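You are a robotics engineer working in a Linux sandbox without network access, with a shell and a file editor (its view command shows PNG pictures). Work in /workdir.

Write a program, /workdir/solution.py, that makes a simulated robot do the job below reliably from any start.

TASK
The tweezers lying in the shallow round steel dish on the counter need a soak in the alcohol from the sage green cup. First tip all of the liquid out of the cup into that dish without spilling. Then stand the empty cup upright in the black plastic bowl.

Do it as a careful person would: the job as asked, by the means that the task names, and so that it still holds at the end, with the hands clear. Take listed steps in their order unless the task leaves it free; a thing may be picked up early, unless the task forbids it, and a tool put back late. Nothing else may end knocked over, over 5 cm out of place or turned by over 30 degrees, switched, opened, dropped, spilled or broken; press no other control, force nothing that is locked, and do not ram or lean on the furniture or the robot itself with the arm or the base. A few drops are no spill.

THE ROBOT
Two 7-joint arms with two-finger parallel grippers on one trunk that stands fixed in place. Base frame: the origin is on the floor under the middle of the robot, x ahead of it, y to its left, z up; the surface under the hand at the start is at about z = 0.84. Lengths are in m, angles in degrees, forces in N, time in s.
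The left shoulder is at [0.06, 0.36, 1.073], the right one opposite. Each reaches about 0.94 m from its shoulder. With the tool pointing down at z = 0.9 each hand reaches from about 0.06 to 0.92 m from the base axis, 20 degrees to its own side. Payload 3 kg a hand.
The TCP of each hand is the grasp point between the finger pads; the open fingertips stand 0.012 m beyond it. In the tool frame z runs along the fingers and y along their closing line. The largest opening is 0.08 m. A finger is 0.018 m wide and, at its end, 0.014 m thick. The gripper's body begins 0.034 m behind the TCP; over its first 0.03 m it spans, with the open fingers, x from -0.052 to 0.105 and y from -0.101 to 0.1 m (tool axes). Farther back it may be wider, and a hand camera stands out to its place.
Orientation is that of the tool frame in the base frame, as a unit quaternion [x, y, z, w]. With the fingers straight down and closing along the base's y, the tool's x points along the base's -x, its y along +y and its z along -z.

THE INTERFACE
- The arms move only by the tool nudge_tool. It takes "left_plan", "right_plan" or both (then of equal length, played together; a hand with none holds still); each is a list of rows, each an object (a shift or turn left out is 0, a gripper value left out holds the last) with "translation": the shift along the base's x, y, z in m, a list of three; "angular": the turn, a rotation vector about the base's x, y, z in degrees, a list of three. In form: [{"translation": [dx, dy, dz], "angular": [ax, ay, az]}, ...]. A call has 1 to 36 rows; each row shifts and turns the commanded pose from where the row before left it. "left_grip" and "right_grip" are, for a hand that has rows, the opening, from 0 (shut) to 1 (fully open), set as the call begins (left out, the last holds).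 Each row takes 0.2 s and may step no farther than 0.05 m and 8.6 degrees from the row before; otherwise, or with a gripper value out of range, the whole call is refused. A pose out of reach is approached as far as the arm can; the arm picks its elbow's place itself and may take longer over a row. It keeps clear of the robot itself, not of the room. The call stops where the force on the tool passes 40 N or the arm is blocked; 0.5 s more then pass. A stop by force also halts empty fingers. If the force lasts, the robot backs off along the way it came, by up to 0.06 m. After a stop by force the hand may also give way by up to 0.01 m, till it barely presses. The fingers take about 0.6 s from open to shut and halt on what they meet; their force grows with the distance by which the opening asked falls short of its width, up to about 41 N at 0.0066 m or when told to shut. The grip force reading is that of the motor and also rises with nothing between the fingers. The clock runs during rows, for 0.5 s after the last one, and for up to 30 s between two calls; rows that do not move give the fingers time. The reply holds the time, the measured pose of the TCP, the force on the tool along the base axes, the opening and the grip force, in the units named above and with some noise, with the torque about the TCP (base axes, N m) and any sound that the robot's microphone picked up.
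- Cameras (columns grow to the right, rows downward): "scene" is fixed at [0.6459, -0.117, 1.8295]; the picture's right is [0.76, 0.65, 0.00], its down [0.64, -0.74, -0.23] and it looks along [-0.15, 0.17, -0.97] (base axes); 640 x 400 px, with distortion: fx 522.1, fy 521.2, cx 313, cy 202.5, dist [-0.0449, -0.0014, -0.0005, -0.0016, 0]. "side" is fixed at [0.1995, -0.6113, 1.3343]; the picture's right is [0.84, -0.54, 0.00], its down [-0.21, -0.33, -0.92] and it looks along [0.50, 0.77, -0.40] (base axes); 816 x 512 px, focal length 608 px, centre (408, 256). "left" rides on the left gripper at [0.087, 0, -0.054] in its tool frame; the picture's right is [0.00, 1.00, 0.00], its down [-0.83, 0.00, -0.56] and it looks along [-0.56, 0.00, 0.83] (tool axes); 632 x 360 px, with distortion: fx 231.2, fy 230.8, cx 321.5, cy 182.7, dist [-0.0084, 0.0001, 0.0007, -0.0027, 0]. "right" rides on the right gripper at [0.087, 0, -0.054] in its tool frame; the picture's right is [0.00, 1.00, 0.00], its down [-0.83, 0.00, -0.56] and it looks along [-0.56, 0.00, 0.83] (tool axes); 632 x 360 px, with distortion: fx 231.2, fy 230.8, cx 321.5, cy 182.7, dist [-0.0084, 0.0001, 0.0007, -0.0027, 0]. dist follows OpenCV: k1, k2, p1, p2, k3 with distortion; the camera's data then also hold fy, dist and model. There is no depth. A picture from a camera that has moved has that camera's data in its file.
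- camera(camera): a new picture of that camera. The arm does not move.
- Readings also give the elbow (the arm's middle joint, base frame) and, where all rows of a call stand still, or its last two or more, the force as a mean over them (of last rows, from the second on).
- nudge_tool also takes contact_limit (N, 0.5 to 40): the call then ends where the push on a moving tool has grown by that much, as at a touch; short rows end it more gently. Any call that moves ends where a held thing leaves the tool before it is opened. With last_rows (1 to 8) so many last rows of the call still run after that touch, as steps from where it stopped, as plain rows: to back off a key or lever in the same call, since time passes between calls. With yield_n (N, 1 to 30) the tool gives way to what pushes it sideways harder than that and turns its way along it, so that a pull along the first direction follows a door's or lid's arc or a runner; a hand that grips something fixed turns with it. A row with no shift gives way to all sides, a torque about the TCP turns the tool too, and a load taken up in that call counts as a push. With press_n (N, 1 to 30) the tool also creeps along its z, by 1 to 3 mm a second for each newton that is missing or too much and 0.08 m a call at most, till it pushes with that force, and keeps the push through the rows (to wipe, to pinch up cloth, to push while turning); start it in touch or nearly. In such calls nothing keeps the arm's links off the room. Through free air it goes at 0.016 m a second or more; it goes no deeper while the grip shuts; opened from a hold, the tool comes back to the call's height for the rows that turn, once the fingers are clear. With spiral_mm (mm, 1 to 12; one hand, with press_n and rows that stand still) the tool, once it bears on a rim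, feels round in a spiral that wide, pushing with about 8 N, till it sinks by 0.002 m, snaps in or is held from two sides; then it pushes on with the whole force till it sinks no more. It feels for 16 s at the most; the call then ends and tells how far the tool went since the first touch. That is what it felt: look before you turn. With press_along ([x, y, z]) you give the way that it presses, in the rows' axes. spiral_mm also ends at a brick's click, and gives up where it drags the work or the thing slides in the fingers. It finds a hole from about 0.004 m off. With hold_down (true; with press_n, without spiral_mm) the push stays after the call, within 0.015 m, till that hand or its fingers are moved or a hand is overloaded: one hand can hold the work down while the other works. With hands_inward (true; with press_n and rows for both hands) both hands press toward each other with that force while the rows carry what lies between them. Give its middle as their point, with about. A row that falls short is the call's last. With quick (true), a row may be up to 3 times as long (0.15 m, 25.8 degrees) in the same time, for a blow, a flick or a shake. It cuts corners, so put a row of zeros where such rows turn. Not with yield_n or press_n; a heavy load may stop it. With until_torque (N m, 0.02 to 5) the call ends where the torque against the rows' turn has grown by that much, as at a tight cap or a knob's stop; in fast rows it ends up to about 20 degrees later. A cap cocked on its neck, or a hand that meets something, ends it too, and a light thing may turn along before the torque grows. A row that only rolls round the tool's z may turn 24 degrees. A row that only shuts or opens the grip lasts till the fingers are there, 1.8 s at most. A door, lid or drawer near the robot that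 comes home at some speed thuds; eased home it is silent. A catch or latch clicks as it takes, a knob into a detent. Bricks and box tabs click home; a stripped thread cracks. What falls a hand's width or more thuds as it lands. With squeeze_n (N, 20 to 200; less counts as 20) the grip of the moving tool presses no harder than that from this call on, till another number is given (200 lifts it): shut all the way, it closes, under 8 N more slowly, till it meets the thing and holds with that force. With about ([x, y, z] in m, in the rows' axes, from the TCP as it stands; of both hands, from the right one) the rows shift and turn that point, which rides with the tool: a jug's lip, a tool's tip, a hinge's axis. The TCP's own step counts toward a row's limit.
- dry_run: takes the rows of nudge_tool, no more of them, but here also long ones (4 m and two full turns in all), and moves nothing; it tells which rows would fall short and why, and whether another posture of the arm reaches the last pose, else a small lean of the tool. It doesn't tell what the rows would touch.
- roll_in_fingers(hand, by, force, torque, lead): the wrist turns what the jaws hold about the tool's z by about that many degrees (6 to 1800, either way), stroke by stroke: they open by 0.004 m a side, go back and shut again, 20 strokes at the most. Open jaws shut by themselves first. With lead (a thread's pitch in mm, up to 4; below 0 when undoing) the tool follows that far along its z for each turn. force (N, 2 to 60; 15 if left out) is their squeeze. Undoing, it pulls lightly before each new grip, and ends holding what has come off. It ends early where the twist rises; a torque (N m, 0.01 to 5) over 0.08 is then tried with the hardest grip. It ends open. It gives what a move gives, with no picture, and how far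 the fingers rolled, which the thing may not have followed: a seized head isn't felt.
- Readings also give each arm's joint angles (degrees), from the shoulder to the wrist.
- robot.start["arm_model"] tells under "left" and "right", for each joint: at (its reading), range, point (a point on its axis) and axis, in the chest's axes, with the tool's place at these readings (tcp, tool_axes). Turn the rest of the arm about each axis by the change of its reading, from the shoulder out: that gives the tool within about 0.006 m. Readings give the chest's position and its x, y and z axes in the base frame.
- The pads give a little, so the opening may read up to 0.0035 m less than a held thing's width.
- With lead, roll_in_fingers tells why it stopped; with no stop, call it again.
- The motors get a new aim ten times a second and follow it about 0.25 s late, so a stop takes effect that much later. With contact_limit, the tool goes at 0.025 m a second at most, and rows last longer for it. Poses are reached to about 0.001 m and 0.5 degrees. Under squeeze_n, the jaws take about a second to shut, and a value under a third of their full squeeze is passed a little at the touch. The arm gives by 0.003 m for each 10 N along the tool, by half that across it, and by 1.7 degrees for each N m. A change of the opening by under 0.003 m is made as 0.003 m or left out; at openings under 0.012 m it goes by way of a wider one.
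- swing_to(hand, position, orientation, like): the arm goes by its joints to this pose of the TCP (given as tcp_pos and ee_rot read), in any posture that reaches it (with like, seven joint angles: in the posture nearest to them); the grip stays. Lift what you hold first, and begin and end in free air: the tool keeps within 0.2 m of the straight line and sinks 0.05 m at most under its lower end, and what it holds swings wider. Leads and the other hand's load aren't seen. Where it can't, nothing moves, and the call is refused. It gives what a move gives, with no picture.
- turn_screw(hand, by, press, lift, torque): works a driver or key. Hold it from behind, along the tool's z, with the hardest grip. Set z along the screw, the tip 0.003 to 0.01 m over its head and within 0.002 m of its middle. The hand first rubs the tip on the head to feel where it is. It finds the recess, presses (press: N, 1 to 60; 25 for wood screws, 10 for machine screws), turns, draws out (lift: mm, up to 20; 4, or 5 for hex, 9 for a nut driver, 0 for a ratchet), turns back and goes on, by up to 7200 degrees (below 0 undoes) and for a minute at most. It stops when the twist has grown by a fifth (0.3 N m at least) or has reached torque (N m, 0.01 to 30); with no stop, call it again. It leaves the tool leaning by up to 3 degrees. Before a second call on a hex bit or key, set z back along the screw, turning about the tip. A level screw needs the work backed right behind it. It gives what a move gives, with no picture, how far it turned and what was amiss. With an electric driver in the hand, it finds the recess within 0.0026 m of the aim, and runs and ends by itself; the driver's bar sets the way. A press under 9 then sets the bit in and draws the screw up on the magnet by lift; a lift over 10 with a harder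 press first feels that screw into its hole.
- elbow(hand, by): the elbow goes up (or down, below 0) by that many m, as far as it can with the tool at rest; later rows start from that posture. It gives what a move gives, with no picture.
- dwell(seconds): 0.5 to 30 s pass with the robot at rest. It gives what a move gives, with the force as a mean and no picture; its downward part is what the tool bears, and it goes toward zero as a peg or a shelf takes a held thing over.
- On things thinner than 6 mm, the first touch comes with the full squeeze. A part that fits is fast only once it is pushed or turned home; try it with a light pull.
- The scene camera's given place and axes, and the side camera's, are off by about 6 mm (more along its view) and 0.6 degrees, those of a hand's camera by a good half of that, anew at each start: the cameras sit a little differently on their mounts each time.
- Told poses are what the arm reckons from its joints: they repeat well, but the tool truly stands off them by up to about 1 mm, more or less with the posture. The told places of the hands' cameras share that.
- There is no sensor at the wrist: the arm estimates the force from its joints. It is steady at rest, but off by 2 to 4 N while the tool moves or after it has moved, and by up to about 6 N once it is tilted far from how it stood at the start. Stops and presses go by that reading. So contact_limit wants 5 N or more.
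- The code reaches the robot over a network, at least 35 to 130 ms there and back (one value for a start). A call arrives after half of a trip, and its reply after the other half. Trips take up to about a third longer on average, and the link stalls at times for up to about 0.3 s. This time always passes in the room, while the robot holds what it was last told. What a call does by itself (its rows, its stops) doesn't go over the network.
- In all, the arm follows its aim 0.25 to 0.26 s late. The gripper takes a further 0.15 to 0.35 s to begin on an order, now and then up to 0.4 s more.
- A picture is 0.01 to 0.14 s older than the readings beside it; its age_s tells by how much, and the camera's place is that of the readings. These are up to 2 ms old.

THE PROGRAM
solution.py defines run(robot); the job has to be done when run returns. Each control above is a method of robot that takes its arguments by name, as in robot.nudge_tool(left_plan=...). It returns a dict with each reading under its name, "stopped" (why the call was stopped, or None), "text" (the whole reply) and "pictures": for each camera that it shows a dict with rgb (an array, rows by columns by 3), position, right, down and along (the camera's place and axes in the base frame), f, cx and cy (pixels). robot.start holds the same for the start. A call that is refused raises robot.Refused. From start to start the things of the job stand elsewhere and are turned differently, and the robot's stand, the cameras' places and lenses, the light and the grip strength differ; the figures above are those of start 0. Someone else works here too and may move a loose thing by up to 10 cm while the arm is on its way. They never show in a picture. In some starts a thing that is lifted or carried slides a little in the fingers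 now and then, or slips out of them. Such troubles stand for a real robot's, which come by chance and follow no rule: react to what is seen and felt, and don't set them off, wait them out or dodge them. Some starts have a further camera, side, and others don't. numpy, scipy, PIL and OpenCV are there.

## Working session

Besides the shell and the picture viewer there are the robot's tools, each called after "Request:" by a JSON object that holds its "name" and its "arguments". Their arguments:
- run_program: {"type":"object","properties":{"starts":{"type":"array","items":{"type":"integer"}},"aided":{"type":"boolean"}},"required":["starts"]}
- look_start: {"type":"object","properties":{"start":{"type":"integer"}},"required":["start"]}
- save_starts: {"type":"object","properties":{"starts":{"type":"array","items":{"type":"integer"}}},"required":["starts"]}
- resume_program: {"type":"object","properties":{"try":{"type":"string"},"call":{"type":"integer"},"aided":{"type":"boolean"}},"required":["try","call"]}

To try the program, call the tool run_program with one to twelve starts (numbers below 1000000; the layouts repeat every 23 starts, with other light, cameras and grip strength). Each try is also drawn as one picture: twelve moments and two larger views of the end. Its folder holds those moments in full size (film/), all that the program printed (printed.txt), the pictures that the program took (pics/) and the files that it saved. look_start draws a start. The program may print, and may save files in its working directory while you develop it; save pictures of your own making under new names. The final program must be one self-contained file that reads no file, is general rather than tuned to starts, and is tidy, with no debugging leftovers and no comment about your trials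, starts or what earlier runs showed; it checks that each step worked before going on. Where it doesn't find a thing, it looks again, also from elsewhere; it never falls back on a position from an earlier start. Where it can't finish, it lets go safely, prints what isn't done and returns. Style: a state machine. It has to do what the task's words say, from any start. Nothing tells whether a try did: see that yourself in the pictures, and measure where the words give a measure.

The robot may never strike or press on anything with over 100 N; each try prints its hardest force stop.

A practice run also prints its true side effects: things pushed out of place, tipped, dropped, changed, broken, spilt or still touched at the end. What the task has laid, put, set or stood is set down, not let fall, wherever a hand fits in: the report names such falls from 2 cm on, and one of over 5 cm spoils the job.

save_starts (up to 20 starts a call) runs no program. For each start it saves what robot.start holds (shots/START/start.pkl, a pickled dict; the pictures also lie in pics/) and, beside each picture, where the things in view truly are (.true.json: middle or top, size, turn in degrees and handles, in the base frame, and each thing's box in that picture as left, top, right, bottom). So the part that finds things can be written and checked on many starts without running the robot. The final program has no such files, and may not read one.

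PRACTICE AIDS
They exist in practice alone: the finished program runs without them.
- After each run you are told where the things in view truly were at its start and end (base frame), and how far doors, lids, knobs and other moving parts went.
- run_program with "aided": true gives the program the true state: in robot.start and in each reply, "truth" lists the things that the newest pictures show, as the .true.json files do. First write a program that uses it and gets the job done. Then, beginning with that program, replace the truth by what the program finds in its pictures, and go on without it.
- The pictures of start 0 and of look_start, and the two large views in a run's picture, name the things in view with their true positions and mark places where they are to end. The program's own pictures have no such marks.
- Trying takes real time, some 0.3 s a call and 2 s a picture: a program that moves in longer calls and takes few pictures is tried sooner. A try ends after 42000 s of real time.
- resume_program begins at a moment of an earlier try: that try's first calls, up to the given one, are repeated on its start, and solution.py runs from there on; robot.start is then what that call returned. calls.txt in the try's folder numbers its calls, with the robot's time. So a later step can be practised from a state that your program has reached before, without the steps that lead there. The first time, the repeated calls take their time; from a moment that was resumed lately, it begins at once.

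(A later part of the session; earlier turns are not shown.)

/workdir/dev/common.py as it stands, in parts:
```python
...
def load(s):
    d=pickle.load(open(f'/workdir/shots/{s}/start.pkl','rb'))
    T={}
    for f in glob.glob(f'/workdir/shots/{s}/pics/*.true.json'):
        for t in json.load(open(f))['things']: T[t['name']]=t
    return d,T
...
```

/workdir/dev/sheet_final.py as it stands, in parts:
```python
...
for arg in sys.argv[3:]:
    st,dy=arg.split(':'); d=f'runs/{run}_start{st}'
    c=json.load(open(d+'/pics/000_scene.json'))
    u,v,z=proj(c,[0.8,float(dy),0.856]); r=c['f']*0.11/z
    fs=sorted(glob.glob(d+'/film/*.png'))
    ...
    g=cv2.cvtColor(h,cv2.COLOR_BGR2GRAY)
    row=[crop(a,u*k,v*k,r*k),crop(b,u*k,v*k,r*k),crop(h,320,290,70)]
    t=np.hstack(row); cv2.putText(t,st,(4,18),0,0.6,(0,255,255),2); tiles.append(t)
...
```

View /workdir/dev/final_026.png

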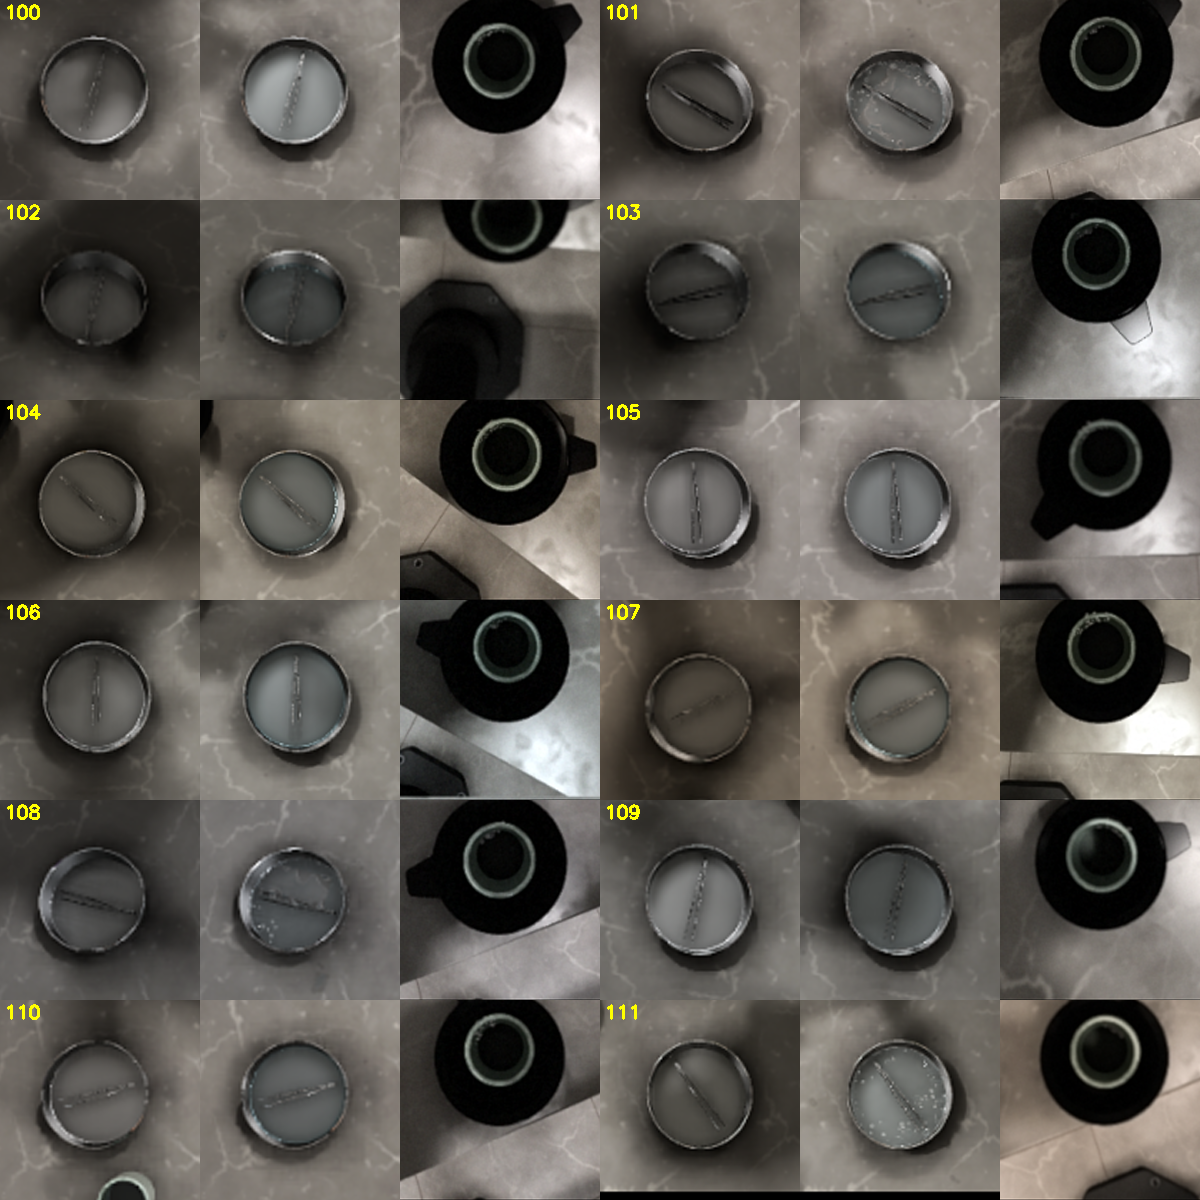

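Request:
{"name": "run_program", "arguments": {"starts": [112,113,114,115,116,117,118,119,120,121,122,123]}}

```text
start 112: the program ran to its end; ended at 118 s after 90 calls; force stops 0; side effects: none; picture: runs/027_start112/film.png
truly, at the start (base frame, m): sage tool cup middle [0.618, 0.182, 0.882], turned -23.0 degrees; steel instrument dish middle [0.8, 0.1, 0.856], turned 0.0 degrees; black tint bowl middle [0.699, -0.167, 0.868], turned 60.0 degrees
truly, at the end (base frame, m): sage tool cup middle [0.696, -0.179, 0.886], turned -21.0 degrees; steel instrument dish middle [0.8, 0.1, 0.856], turned 0.0 degrees; black tint bowl middle [0.699, -0.167, 0.868], turned 60.0 degrees; nail drill switch middle [0.873, -0.208, 0.865], slid to 0.0 (shut 0.0, open 0.012); cordless nail drill middle [0.905, -0.214, 0.851], turned -100.0 degrees; steel tweezers middle [0.8, 0.098, 0.848], turned 0.0 degrees; sprung leg of the tweezers middle [0.798, 0.103, 0.848], turned to 0.0 degrees (shut 0.0, open 5.0); honey wax cartridge middle [1.04, -0.21, 0.908], turned -90.0 degrees; gold bangle middle [0.88, -0.43, 0.843], turned 0.0 degrees; new brush head middle [0.973, -0.44, 0.894], turned -90.0 degrees; cleaner start key middle [1.026, -0.366, 0.882], slid to -0.0 (shut 0.0, open 0.002); worn brush head middle [0.988, -0.51, 1.039], turned -90.0 degrees; rose wax cartridge middle [1.1, -0.21, 0.908], turned -90.0 degrees
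truly, parts that move: sprung leg of the tweezers turns from 0 (shut) to 5 (open) degrees: 0 at the start, 0 to 0 on the way, 0 at the end; nail drill switch slides from 0 (shut) to 12 (open) mm: 0 at the start, 0 to 0 on the way, 0 at the end; wax heater switch slides from 0 (shut) to 12 (open) mm: 0 at the start, 0 to 0 on the way, 0 at the end; one-minute key slides from 0 (shut) to 2 (open) mm: -0 at the start, -0 to -0 on the way, -0 at the end; half-minute key slides from 0 (shut) to 2 (open) mm: -0 at the start, -0 to -0 on the way, -0 at the end; cleaner start key slides from 0 (shut) to 2 (open) mm: -0 at the start, -0 to -0 on the way, -0 at the end
TO_DISH: the cup doesn't sit firmly in the fingers
TO_DISH: the cup doesn't sit firmly in the fingers
Done: the liquid is in the dish and the empty cup stands in the bowl.

start 113: the program ran to its end; ended at 76 s after 57 calls; force stops 0; side effects: none; picture: runs/027_start113/film.png
truly, at the start (base frame, m): sage tool cup middle [0.761, 0.196, 0.882], turned 128.0 degrees; steel instrument dish middle [0.8, 0.0, 0.856], turned 0.0 degrees; black tint bowl middle [0.658, -0.342, 0.868], turned 98.0 degrees; nail drill switch middle [0.873, -0.308, 0.865], slid to 0.0 (shut 0.0, open 0.012); cordless nail drill middle [0.905, -0.314, 0.851], turned -100.0 degrees
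truly, at the end (base frame, m): sage tool cup middle [0.664, -0.356, 0.886], turned 19.0 degrees; steel instrument dish middle [0.8, 0.0, 0.856], turned 0.0 degrees; black tint bowl middle [0.658, -0.342, 0.868], turned 98.0 degrees; nail drill switch middle [0.873, -0.308, 0.865], slid to 0.0 (shut 0.0, open 0.012); cordless nail drill middle [0.905, -0.314, 0.851], turned -100.0 degrees; gold bangle middle [0.88, -0.53, 0.843], turned 0.0 degrees; new brush head middle [0.973, -0.54, 0.894], turned -90.0 degrees; honey wax cartridge middle [1.04, -0.31, 0.908], turned -90.0 degrees; cleaner start key middle [1.026, -0.466, 0.882], slid to -0.0 (shut 0.0, open 0.002); brush head stand middle [0.975, -0.54, 0.854], turned -90.0 degrees; steel tweezers middle [0.8, -0.002, 0.848], turned 0.0 degrees
truly, parts that move: nail drill switch slides from 0 (shut) to 12 (open) mm: 0 at the start, 0 to 0 on the way, 0 at the end; sprung leg of the tweezers turns from 0 (shut) to 5 (open) degrees: 0 at the start, 0 to 0 on the way, 0 at the end; half-minute key slides from 0 (shut) to 2 (open) mm: -0 at the start, -0 to -0 on the way, -0 at the end; one-minute key slides from 0 (shut) to 2 (open) mm: -0 at the start, -0 to -0 on the way, -0 at the end; top counter drawer slides from 0 (shut) to 380 (open) mm: 0 at the start, 0 to 0 on the way, 0 at the end; wax heater switch slides from 0 (shut) to 12 (open) mm: 0 at the start, 0 to 0 on the way, 0 at the end; cleaner start key slides from 0 (shut) to 2 (open) mm: -0 at the start, -0 to -0 on the way, -0 at the end
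Done: the liquid is in the dish and the empty cup stands in the bowl.

start 114: the program ran to its end; ended at 71 s after 55 calls; force stops 0; side effects: none; picture: runs/027_start114/film.png
truly, at the start (base frame, m): sage tool cup middle [0.683, 0.324, 0.882], turned -71.0 degrees; steel instrument dish middle [0.8, 0.05, 0.856], turned 0.0 degrees; black tint bowl middle [0.67, -0.142, 0.868], turned -27.0 degrees; steel tweezers middle [0.8, 0.048, 0.848], turned 0.0 degrees; sprung leg of the tweezers middle [0.798, 0.053, 0.848], turned to 0.0 degrees (shut 0.0, open 5.0)
truly, at the end (base frame, m): sage tool cup middle [0.659, -0.138, 0.886], turned -92.0 degrees; steel instrument dish middle [0.8, 0.05, 0.856], turned 0.0 degrees; black tint bowl middle [0.67, -0.142, 0.868], turned -27.0 degrees; nail drill switch middle [0.873, -0.258, 0.865], slid to 0.0 (shut 0.0, open 0.012); steel tweezers middle [0.8, 0.048, 0.848], turned 0.0 degrees; sprung leg of the tweezers middle [0.798, 0.053, 0.848], turned to 0.0 degrees (shut 0.0, open 5.0); cordless nail drill middle [0.905, -0.264, 0.851], turned -100.0 degrees; honey wax cartridge middle [1.04, -0.26, 0.908], turned -90.0 degrees
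truly, parts that move: sprung leg of the tweezers turns from 0 (shut) to 5 (open) degrees: 0 at the start, 0 to 0 on the way, 0 at the end; top counter drawer slides from 0 (shut) to 380 (open) mm: 0 at the start, 0 to 0 on the way, 0 at the end; hair dryer switch slides from 0 (shut) to 24 (open) mm: -0 at the start, -0 to -0 on the way, -0 at the end; half-minute key slides from 0 (shut) to 2 (open) mm: -0 at the start, -0 to -0 on the way, -0 at the end; one-minute key slides from 0 (shut) to 2 (open) mm: -0 at the start, -0 to -0 on the way, -0 at the end; nail drill switch slides from 0 (shut) to 12 (open) mm: 0 at the start, 0 to 0 on the way, 0 at the end; wax heater switch slides from 0 (shut) to 12 (open) mm: 0 at the start, 0 to 0 on the way, 0 at the end
Done: the liquid is in the dish and the empty cup stands in the bowl.

start 115: the program ran to its end; ended at 67 s after 48 calls; force stops 0; side effects: none; picture: runs/027_start115/film.png
truly, at the start (base frame, m): sage tool cup middle [0.657, 0.153, 0.882], turned 169.0 degrees; steel instrument dish middle [0.8, 0.05, 0.856], turned 0.0 degrees; black tint bowl middle [0.61, -0.197, 0.868], turned 3.0 degrees; sprung leg of the tweezers middle [0.798, 0.053, 0.848], turned to 0.0 degrees (shut 0.0, open 5.0); steel tweezers middle [0.8, 0.048, 0.848], turned 0.0 degrees
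truly, at the end (base frame, m): sage tool cup middle [0.601, -0.198, 0.886], turned 168.0 degrees; steel instrument dish middle [0.8, 0.05, 0.856], turned 0.0 degrees; black tint bowl middle [0.61, -0.197, 0.868], turned 3.0 degrees; nail drill switch middle [0.873, -0.258, 0.865], slid to 0.0 (shut 0.0, open 0.012); cordless nail drill middle [0.905, -0.264, 0.851], turned -100.0 degrees; steel tweezers middle [0.8, 0.048, 0.848], turned 0.0 degrees; sprung leg of the tweezers middle [0.798, 0.053, 0.848], turned to 0.0 degrees (shut 0.0, open 5.0)
truly, parts that move: sprung leg of the tweezers turns from 0 (shut) to 5 (open) degrees: 0 at the start, 0 to 0 on the way, 0 at the end; top counter drawer slides from 0 (shut) to 380 (open) mm: 0 at the start, 0 to 0 on the way, 0 at the end; nail drill switch slides from 0 (shut) to 12 (open) mm: 0 at the start, 0 to 0 on the way, 0 at the end; one-minute key slides from 0 (shut) to 2 (open) mm: -0 at the start, -0 to -0 on the way, -0 at the end; wax heater switch slides from 0 (shut) to 12 (open) mm: 0 at the start, 0 to 0 on the way, 0 at the end; half-minute key slides from 0 (shut) to 2 (open) mm: -0 at the start, -0 to -0 on the way, -0 at the end
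Done: the liquid is in the dish and the empty cup stands in the bowl.

start 116: the program ran to its end; ended at 76 s after 57 calls; force stops 0; side effects: none; picture: runs/027_start116/film.png
truly, at the start (base frame, m): sage tool cup middle [0.972, 0.181, 0.882], turned 148.0 degrees; steel instrument dish middle [0.8, 0.05, 0.856], turned 0.0 degrees; black tint bowl middle [0.607, -0.164, 0.868], turned 100.0 degrees; sprung leg of the tweezers middle [0.798, 0.053, 0.848], turned to 0.0 degrees (shut 0.0, open 5.0); steel tweezers middle [0.8, 0.048, 0.848], turned 0.0 degrees; yellow hair tie middle [0.85, 0.41, 0.842], turned 0.0 degrees; big kabuki brush middle [0.892, 0.328, 0.853], turned -90.0 degrees
truly, at the end (base frame, m): sage tool cup middle [0.609, -0.177, 0.886], turned 84.0 degrees; steel instrument dish middle [0.8, 0.05, 0.856], turned 0.0 degrees; black tint bowl middle [0.607, -0.164, 0.868], turned 100.0 degrees; nail drill switch middle [0.873, -0.258, 0.865], slid to 0.0 (shut 0.0, open 0.012); steel tweezers middle [0.8, 0.048, 0.848], turned 0.0 degrees; cordless nail drill middle [0.905, -0.264, 0.851], turned -100.0 degrees; sprung leg of the tweezers middle [0.798, 0.053, 0.848], turned to 0.0 degrees (shut 0.0, open 5.0)
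truly, parts that move: sprung leg of the tweezers turns from 0 (shut) to 5 (open) degrees: 0 at the start, 0 to 0 on the way, 0 at the end; one-minute key slides from 0 (shut) to 2 (open) mm: -0 at the start, -0 to -0 on the way, -0 at the end; half-minute key slides from 0 (shut) to 2 (open) mm: -0 at the start, -0 to -0 on the way, -0 at the end; top counter drawer slides from 0 (shut) to 380 (open) mm: 0 at the start, 0 to 0 on the way, 0 at the end; nail drill switch slides from 0 (shut) to 12 (open) mm: 0 at the start, 0 to 0 on the way, 0 at the end; wax heater switch slides from 0 (shut) to 12 (open) mm: 0 at the start, 0 to 0 on the way, 0 at the end
Done: the liquid is in the dish and the empty cup stands in the bowl.

start 117: the program ran to its end; ended at 58 s after 40 calls; force stops 0; side effects: none; picture: runs/027_start117/film.png
truly, at the start (base frame, m): sage tool cup middle [0.667, 0.039, 0.882], turned 146.0 degrees; steel instrument dish middle [0.85, 0.05, 0.856], turned 0.0 degrees; black tint bowl middle [0.751, -0.16, 0.868], turned 31.0 degrees
truly, at the end (base frame, m): sage tool cup middle [0.742, -0.166, 0.886], turned 136.0 degrees; steel instrument dish middle [0.85, 0.05, 0.856], turned 0.0 degrees; black tint bowl middle [0.751, -0.16, 0.868], turned 31.0 degrees; nail drill switch middle [0.923, -0.258, 0.865], slid to 0.0 (shut 0.0, open 0.012); cordless nail drill middle [0.955, -0.264, 0.851], turned -100.0 degrees; steel tweezers middle [0.85, 0.048, 0.848], turned 0.0 degrees; sprung leg of the tweezers middle [0.848, 0.053, 0.848], turned to 0.0 degrees (shut 0.0, open 5.0); honey wax cartridge middle [1.09, -0.26, 0.908], turned -90.0 degrees; gold bangle middle [0.93, -0.48, 0.843], turned 0.0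 degrees; wax heater switch middle [1.125, -0.135, 0.867], slid to 0.0 (shut 0.0, open 0.012)
truly, parts that move: sprung leg of the tweezers turns from 0 (shut) to 5 (open) degrees: 0 at the start, 0 to 0 on the way, 0 at the end; nail drill switch slides from 0 (shut) to 12 (open) mm: 0 at the start, 0 to 0 on the way, 0 at the end; wax heater switch slides from 0 (shut) to 12 (open) mm: 0 at the start, 0 to 0 on the way, 0 at the end; one-minute key slides from 0 (shut) to 2 (open) mm: -0 at the start, -0 to -0 on the way, -0 at the end; half-minute key slides from 0 (shut) to 2 (open) mm: -0 at the start, -0 to -0 on the way, -0 at the end; cleaner start key slides from 0 (shut) to 2 (open) mm: -0 at the start, -0 to -0 on the way, -0 at the end
Done: the liquid is in the dish and the empty cup stands in the bowl.

start 118: the program ran to its end; ended at 87 s after 56 calls; force stops 0; side effects: none; picture: runs/027_start118/film.png
truly, at the start (base frame, m): sage tool cup middle [0.695, 0.173, 0.882], turned -76.0 degrees; steel instrument dish middle [0.85, 0.05, 0.856], turned 0.0 degrees; black tint bowl middle [0.715, -0.154, 0.868], turned -57.0 degrees
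truly, at the end (base frame, m): sage tool cup middle [0.713, -0.145, 0.886], turned -110.0 degrees; steel instrument dish middle [0.85, 0.05, 0.856], turned 0.0 degrees; black tint bowl middle [0.715, -0.154, 0.868], turned -57.0 degrees; nail drill switch middle [0.923, -0.258, 0.865], slid to 0.0 (shut 0.0, open 0.012); steel tweezers middle [0.85, 0.048, 0.848], turned 0.0 degrees; sprung leg of the tweezers middle [0.848, 0.053, 0.848], turned to 0.0 degrees (shut 0.0, open 5.0); cordless nail drill middle [0.955, -0.264, 0.851], turned -100.0 degrees; honey wax cartridge middle [1.09, -0.26, 0.908], turned -90.0 degrees
truly, parts that move: sprung leg of the tweezers turns from 0 (shut) to 5 (open) degrees: 0 at the start, 0 to 0 on the way, 0 at the end; top counter drawer slides from 0 (shut) to 380 (open) mm: 0 at the start, 0 to 0 on the way, 0 at the end; nail drill switch slides from 0 (shut) to 12 (open) mm: 0 at the start, 0 to 0 on the way, 0 at the end; one-minute key slides from 0 (shut) to 2 (open) mm: -0 at the start, -0 to -0 on the way, -0 at the end; half-minute key slides from 0 (shut) to 2 (open) mm: -0 at the start, -0 to -0 on the way, -0 at the end; wax heater switch slides from 0 (shut) to 12 (open) mm: 0 at the start, 0 to 0 on the way, 0 at the end
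TO_DISH: the cup doesn't sit firmly in the fingers
Done: the liquid is in the dish and the empty cup stands in the bowl.

start 119: the program ran to its end; ended at 67 s after 41 calls; force stops 0; side effects: none; picture: runs/027_start119/film.png
truly, at the start (base frame, m): sage tool cup middle [0.638, 0.082, 0.882], turned -1.0 degrees; steel instrument dish middle [0.8, 0.0, 0.856], turned 0.0 degrees; black tint bowl middle [0.623, -0.295, 0.868], turned 142.0 degrees; sprung leg of the tweezers middle [0.798, 0.003, 0.848], turned to 0.0 degrees (shut 0.0, open 5.0); steel tweezers middle [0.8, -0.002, 0.848], turned 0.0 degrees
truly, at the end (base frame, m): sage tool cup middle [0.636, -0.305, 0.886], turned -26.0 degrees; steel instrument dish middle [0.8, 0.0, 0.856], turned 0.0 degrees; black tint bowl middle [0.623, -0.295, 0.868], turned 142.0 degrees; nail drill switch middle [0.873, -0.308, 0.865], slid to 0.0 (shut 0.0, open 0.012); cordless nail drill middle [0.905, -0.314, 0.851], turned -100.0 degrees; gold bangle middle [0.88, -0.53, 0.843], turned 0.0 degrees; steel tweezers middle [0.8, -0.002, 0.848], turned 0.0 degrees; sprung leg of the tweezers middle [0.798, 0.003, 0.848], turned to 0.0 degrees (shut 0.0, open 5.0)
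truly, parts that move: sprung leg of the tweezers turns from 0 (shut) to 5 (open) degrees: 0 at the start, 0 to 0 on the way, 0 at the end; nail drill switch slides from 0 (shut) to 12 (open) mm: 0 at the start, 0 to 0 on the way, 0 at the end; one-minute key slides from 0 (shut) to 2 (open) mm: -0 at the start, -0 to -0 on the way, -0 at the end; half-minute key slides from 0 (shut) to 2 (open) mm: -0 at the start, -0 to -0 on the way, -0 at the end; wax heater switch slides from 0 (shut) to 12 (open) mm: 0 at the start, 0 to 0 on the way, 0 at the end; cleaner start key slides from 0 (shut) to 2 (open) mm: -0 at the start, -0 to -0 on the way, -0 at the end
Done: the liquid is in the dish and the empty cup stands in the bowl.

start 120: the program ran to its end; ended at 62 s after 55 calls; force stops 0; side effects: none; picture: runs/027_start120/film.png
truly, at the start (base frame, m): sage tool cup middle [0.675, 0.198, 0.882], turned -58.0 degrees; steel instrument dish middle [0.8, 0.1, 0.856], turned 0.0 degrees; black tint bowl middle [0.626, -0.008, 0.868], turned -63.0 degrees
truly, at the end (base frame, m): sage tool cup middle [0.623, 0.002, 0.886], turned -49.0 degrees; steel instrument dish middle [0.8, 0.1, 0.856], turned 0.0 degrees; black tint bowl middle [0.626, -0.008, 0.868], turned -63.0 degrees; steel tweezers middle [0.8, 0.098, 0.848], turned 0.0 degrees; sprung leg of the tweezers middle [0.798, 0.103, 0.848], turned to 0.0 degrees (shut 0.0, open 5.0); nail drill switch middle [0.873, -0.208, 0.865], slid to 0.0 (shut 0.0, open 0.012); cordless nail drill middle [0.905, -0.214, 0.851], turned -100.0 degrees
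truly, parts that move: sprung leg of the tweezers turns from 0 (shut) to 5 (open) degrees: 0 at the start, 0 to 0 on the way, 0 at the end; one-minute key slides from 0 (shut) to 2 (open) mm: -0 at the start, -0 to -0 on the way, -0 at the end; half-minute key slides from 0 (shut) to 2 (open) mm: -0 at the start, -0 to -0 on the way, -0 at the end; top counter drawer slides from 0 (shut) to 380 (open) mm: 0 at the start, 0 to 0 on the way, 0 at the end; nail drill switch slides from 0 (shut) to 12 (open) mm: 0 at the start, 0 to 0 on the way, 0 at the end; wax heater switch slides from 0 (shut) to 12 (open) mm: 0 at the start, 0 to 0 on the way, 0 at the end
Done: the liquid is in the dish and the empty cup stands in the bowl.

start 121: the program ran to its end; ended at 70 s after 56 calls; force stops 0; side effects: none; picture: runs/027_start121/film.png
truly, at the start (base frame, m): sage tool cup middle [0.836, 0.124, 0.882], turned 66.0 degrees; steel instrument dish middle [0.8, 0.0, 0.856], turned 0.0 degrees; black tint bowl middle [0.605, -0.15, 0.868], turned -81.0 degrees
truly, at the end (base frame, m): sage tool cup middle [0.604, -0.139, 0.886], turned 65.0 degrees; steel instrument dish middle [0.8, 0.0, 0.856], turned 0.0 degrees; black tint bowl middle [0.605, -0.15, 0.868], turned -81.0 degrees; steel tweezers middle [0.8, -0.002, 0.848], turned 0.0 degrees; sprung leg of the tweezers middle [0.798, 0.003, 0.848], turned to 0.0 degrees (shut 0.0, open 5.0); nail drill switch middle [0.873, -0.308, 0.865], slid to 0.0 (shut 0.0, open 0.012); cordless nail drill middle [0.905, -0.314, 0.851], turned -100.0 degrees
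truly, parts that move: sprung leg of the tweezers turns from 0 (shut) to 5 (open) degrees: 0 at the start, 0 to 0 on the way, 0 at the end; one-minute key slides from 0 (shut) to 2 (open) mm: -0 at the start, -0 to -0 on the way, -0 at the end; half-minute key slides from 0 (shut) to 2 (open) mm: -0 at the start, -0 to -0 on the way, -0 at the end; wax heater switch slides from 0 (shut) to 12 (open) mm: 0 at the start, 0 to 0 on the way, 0 at the end; nail drill switch slides from 0 (shut) to 12 (open) mm: 0 at the start, 0 to 0 on the way, 0 at the end
Done: the liquid is in the dish and the empty cup stands in the bowl.

start 122: the program ran to its end; ended at 96 s after 76 calls; force stops 0; side effects: none; picture: runs/027_start122/film.png
truly, at the start (base frame, m): sage tool cup middle [0.938, 0.221, 0.882], turned -91.0 degrees; steel instrument dish middle [0.85, 0.05, 0.856], turned 0.0 degrees; black tint bowl middle [0.708, -0.105, 0.868], turned 118.0 degrees; sprung leg of the tweezers middle [0.848, 0.053, 0.848], turned to 0.0 degrees (shut 0.0, open 5.0); steel tweezers middle [0.85, 0.048, 0.848], turned 0.0 degrees
truly, at the end (base frame, m): sage tool cup middle [0.799, -0.161, 0.886], turned -172.0 degrees; steel instrument dish middle [0.85, 0.05, 0.856], turned 0.0 degrees; black tint bowl middle [0.794, -0.153, 0.868], turned 118.0 degrees; nail drill switch middle [0.923, -0.258, 0.865], slid to 0.0 (shut 0.0, open 0.012); cordless nail drill middle [0.955, -0.264, 0.851], turned -100.0 degrees; steel tweezers middle [0.85, 0.048, 0.848], turned 0.0 degrees; sprung leg of the tweezers middle [0.848, 0.053, 0.848], turned to 0.0 degrees (shut 0.0, open 5.0); honey wax cartridge middle [1.09, -0.26, 0.908], turned -90.0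 degrees; wax heater switch middle [1.125, -0.135, 0.867], slid to 0.0 (shut 0.0, open 0.012); rose wax cartridge middle [1.15, -0.26, 0.908], turned -90.0 degrees; gold bangle middle [0.93, -0.48, 0.843], turned 0.0 degrees; cleaner start key middle [1.076, -0.416, 0.882], slid to -0.0 (shut 0.0, open 0.002); lilac wax heater middle [1.165, -0.155, 0.893], turned -90.0 degrees; ultrasonic cleaner lid middle [1.157, -0.38, 0.951], turned to -0.0 degrees (shut 0.0, open 100.0); new brush head middle [1.023, -0.49, 0.894], turned -90.0 degrees; nail swatch plate middle [1.135, -0.001, 0.848], turned -84.0 degrees
truly, parts that move: sprung leg of the tweezers turns from 0 (shut) to 5 (open) degrees: 0 at the start, 0 to 0 on the way, 0 at the end; half-minute key slides from 0 (shut) to 2 (open) mm: -0 at the start, -0 to -0 on the way, -0 at the end; one-minute key slides from 0 (shut) to 2 (open) mm: -0 at the start, -0 to -0 on the way, -0 at the end; top counter drawer slides from 0 (shut) to 380 (open) mm: 0 at the start, 0 to 0 on the way, 0 at the end; nail drill switch slides from 0 (shut) to 12 (open) mm: 0 at the start, 0 to 0 on the way, 0 at the end; wax heater switch slides from 0 (shut) to 12 (open) mm: 0 at the start, 0 to 0 on the way, 0 at the end; ultrasonic cleaner lid turns from 0 (shut) to 100 (open) degrees: -0 at the start, -0 to -0 on the way, -0 at the end; cleaner start key slides from 0 (shut) to 2 (open) mm: -0 at the start, -0 to -0 on the way, -0 at the end
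TO_BOWL: the cup doesn't sit firmly in the fingers
Done: the liquid is in the dish and the empty cup stands in the bowl.

start 123: the program ran to its end; ended at 77 s after 57 calls; force stops 0; side effects: none; picture: runs/027_start123/film.png
truly, at the start (base frame, m): sage tool cup middle [0.933, 0.197, 0.882], turned 155.0 degrees; steel instrument dish middle [0.8, 0.05, 0.856], turned 0.0 degrees; black tint bowl middle [0.697, -0.254, 0.868], turned -74.0 degrees
truly, at the end (base frame, m): sage tool cup middle [0.696, -0.248, 0.886], turned 105.0 degrees; steel instrument dish middle [0.8, 0.05, 0.856], turned 0.0 degrees; black tint bowl middle [0.697, -0.254, 0.868], turned -74.0 degrees; nail drill switch middle [0.873, -0.258, 0.865], slid to 0.0 (shut 0.0, open 0.012); cordless nail drill middle [0.905, -0.264, 0.851], turned -100.0 degrees; gold bangle middle [0.88, -0.48, 0.843], turned 0.0 degrees; steel tweezers middle [0.8, 0.048, 0.848], turned 0.0 degrees; honey wax cartridge middle [1.04, -0.26, 0.908], turned -90.0 degrees; sprung leg of the tweezers middle [0.798, 0.053, 0.848], turned to 0.0 degrees (shut 0.0, open 5.0); new brush head middle [0.973, -0.49, 0.894], turned -90.0 degrees; cleaner start key middle [1.026, -0.416, 0.882], slid to -0.0 (shut 0.0, open 0.002); worn brush head middle [0.988, -0.56, 1.039], turned -90.0 degrees; rose wax cartridge middle [1.1, -0.26, 0.908], turned -90.0 degrees; brush head stand middle [0.975, -0.49, 0.854], turned -90.0 degrees
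truly, parts that move: half-minute key slides from 0 (shut) to 2 (open) mm: -0 at the start, -0 to -0 on the way, -0 at the end; one-minute key slides from 0 (shut) to 2 (open) mm: -0 at the start, -0 to -0 on the way, -0 at the end; sprung leg of the tweezers turns from 0 (shut) to 5 (open) degrees: 0 at the start, 0 to 0 on the way, 0 at the end; wax heater switch slides from 0 (shut) to 12 (open) mm: 0 at the start, 0 to 0 on the way, 0 at the end; top counter drawer slides from 0 (shut) to 380 (open) mm: 0 at the start, 0 to 0 on the way, 0 at the end; nail drill switch slides from 0 (shut) to 12 (open) mm: 0 at the start, 0 to 0 on the way, 0 at the end; cleaner start key slides from 0 (shut) to 2 (open) mm: -0 at the start, -0 to -0 on the way, -0 at the end
Done: the liquid is in the dish and the empty cup stands in the bowl.
```

View /workdir/runs/027_start122/film.png

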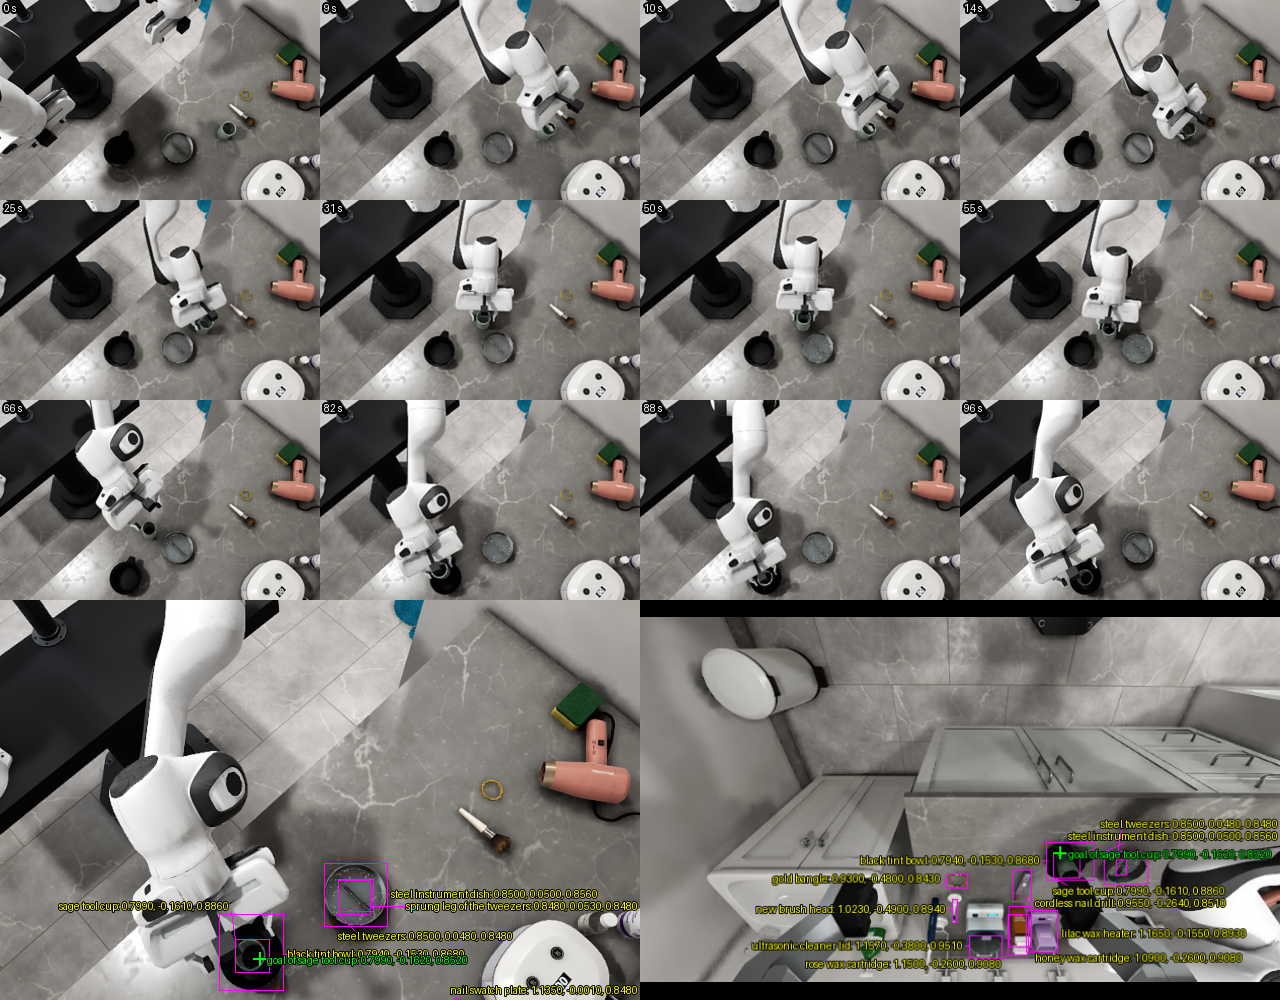

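```bash
cd /workdir; sed -i "s/st,dy=arg.split(':');/st,dx,dy=arg.split(':');/; s/\[0.8,float(dy),0.856\]/[float(dx),float(dy),0.856]/; s/crop(h,320,290,70)/crop(h,320,270,85)/" dev/sheet_final.py; python3 dev/sheet_final.py 027 dev/final_027.png 112:0.8:0.1 113:0.8:0 114:0.8:0.05 115:0.8:0.05 116:0.8:0.05 117:0.85:0.05 118:0.85:0.05 119:0.8:0 120:0.8:0.1 121:0.8:0 122:0.85:0.05 123:0.8:0.05; cut -c1-110 runs/027_start122/calls.txt; ls runs/027_start122/pics | grep png | tr '\n' ' '
```

```text
1 0.1 s camera
2 0.2 s camera
3 0.4 s camera
4 0.6 s camera
5 4.7 s swing_to
6 9.4 s swing_to
7 9.5 s camera
8 9.6 s camera
9 9.7 s camera
10 9.8 s camera
11 11.5 s nudge_tool
12 11.5 s camera
13 11.6 s camera
14 11.7 s camera
15 11.8 s camera
16 13.5 s nudge_tool
17 13.6 s camera
18 13.7 s camera
19 13.8 s camera
20 13.9 s camera
21 17.6 s nudge_tool
22 17.6 s camera
23 17.8 s camera
24 17.8 s camera
25 17.9 s camera
26 20.0 s nudge_tool
27 20.1 s camera
28 21.2 s dry_run
29 24.6 s nudge_tool
30 24.7 s camera
31 28.4 s nudge_tool
32 28.5 s camera
33 31.4 s nudge_tool
34 31.5 s camera
35 33.0 s nudge_tool
36 40.4 s nudge_tool
37 42.5 s dwell
38 42.5 s camera
39 49.6 s nudge_tool
40 49.8 s camera
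41 50.3 s dry_run
42 51.9 s nudge_tool
43 52.0 s camera
44 52.4 s camera
45 55.0 s nudge_tool
46 55.1 s camera
47 57.4 s nudge_tool
48 61.0 s nudge_tool
49 62.7 s nudge_tool
50 65.8 s swing_to
51 65.9 s camera
52 66.0 s camera
53 66.1 s camera
54 66.2 s camera
55 67.9 s nudge_tool
56 68.0 s camera
57 69.7 s nudge_tool
58 69.8 s camera
59 73.4 s nudge_tool
60 73.5 s camera
61 75.5 s nudge_tool
62 75.5 s camera
63 75.9 s camera
64 76.4 s dry_run
65 78.2 s nudge_tool
66 78.2 s camera
67 81.5 s nudge_tool
68 81.6 s camera
69 84.3 s nudge_tool
70 84.4 s camera
71 88.0 s nudge_tool
72 88.2 s camera
73 90.4 s nudge_tool
74 94.0 s nudge_tool
75 95.8 s nudge_tool
76 95.9 s camera
000_left.png 000_right.png 000_scene.png 000_side.png 001_scene.png 002_right.png 003_left.png 004_side.png 008_left.png 009_scene.png 010_right.png 011_side.png 013_left.png 014_scene.png 015_right.png 016_side.png 018_left.png 019_scene.png 020_right.png 021_side.png 023_left.png 024_scene.png 025_right.png 026_side.png 028_left.png 032_left.png 034_left.png 037_left.png 042_left.png 045_left.png 048_left.png 049_left.png 052_left.png 058_left.png 059_scene.png 060_right.png 061_side.png 063_left.png 065_left.png 068_left.png 070_left.png 071_left.png 074_left.png 077_left.png 079_left.png 082_left.png 087_left.png 
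```

View /workdir/dev/final_027.png

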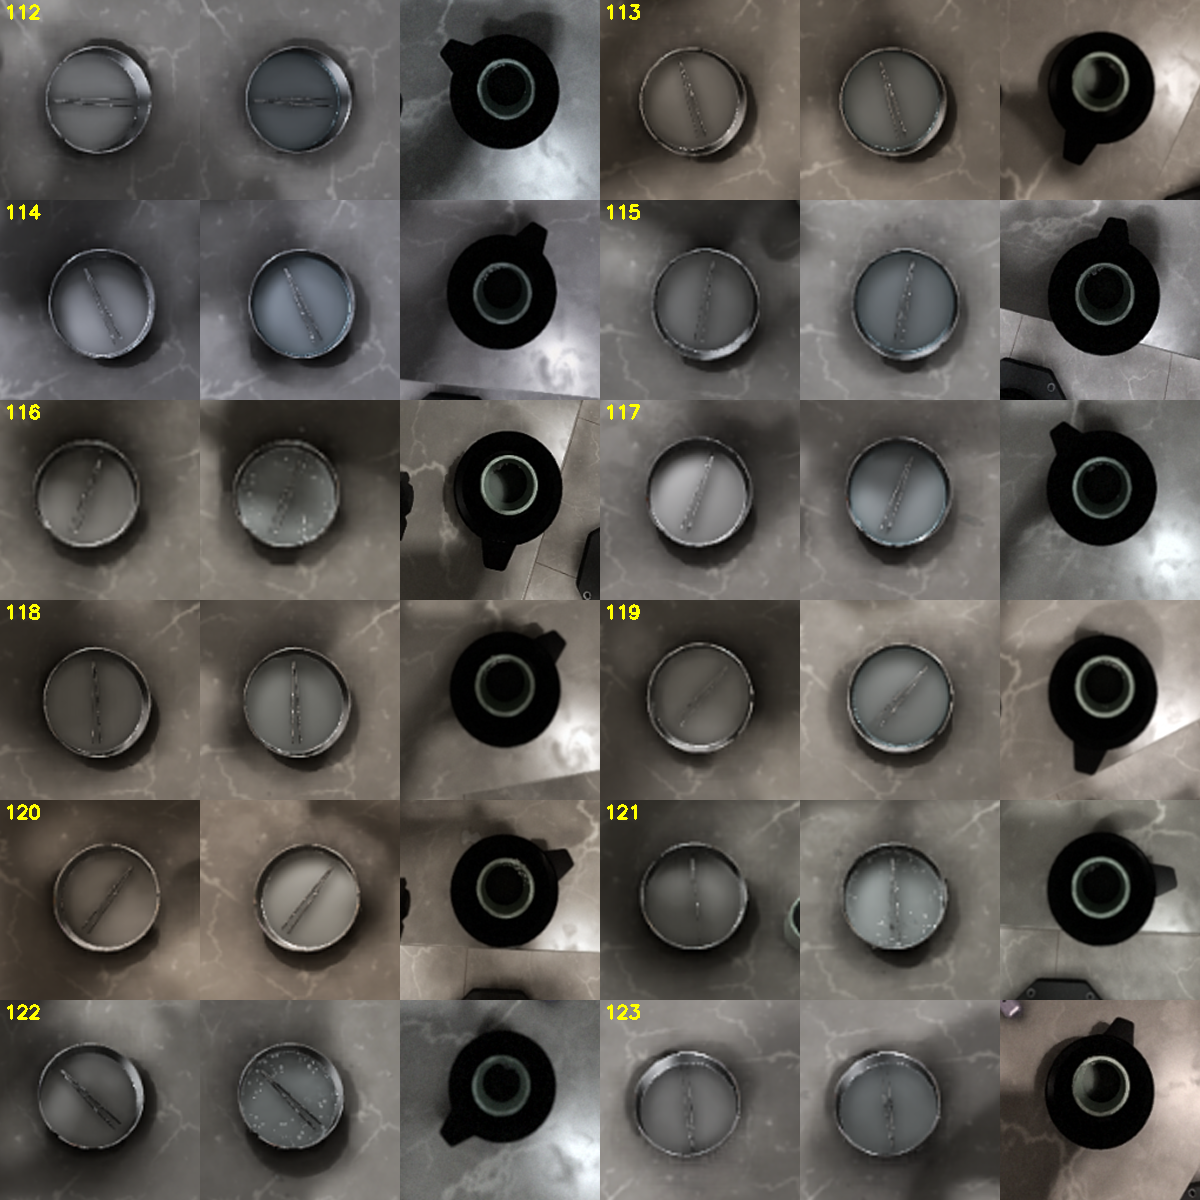

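```bash
cd /workdir/runs/027_start122/pics; python3 - <<'E'
import cv2, json, numpy as np
names=['049_left','052_left','058_left','063_left']
ims=[]
for n in names:
    c=json.load(open(n+'.json')); print(n, np.round(c['position'],3), np.round(c['along'],2))
    im=cv2.imread(n+'.png'); cv2.putText(im,n,(5,20),0,0.7,(0,255,255),2); ims.append(im)
cv2.imwrite('/workdir/dev/look122.png',np.vstack([np.hstack(ims[:2]),np.hstack(ims[2:])]))
E
```

```text
049_left [0.735 0.012 1.022] [ 0.18 -0.22 -0.96]
052_left [0.739 0.009 1.016] [ 0.15 -0.19 -0.97]
058_left [0.746 0.018 1.189] [ 0.27  0.01 -0.96]
063_left [0.748 0.019 1.118] [ 0.27  0.01 -0.96]
```

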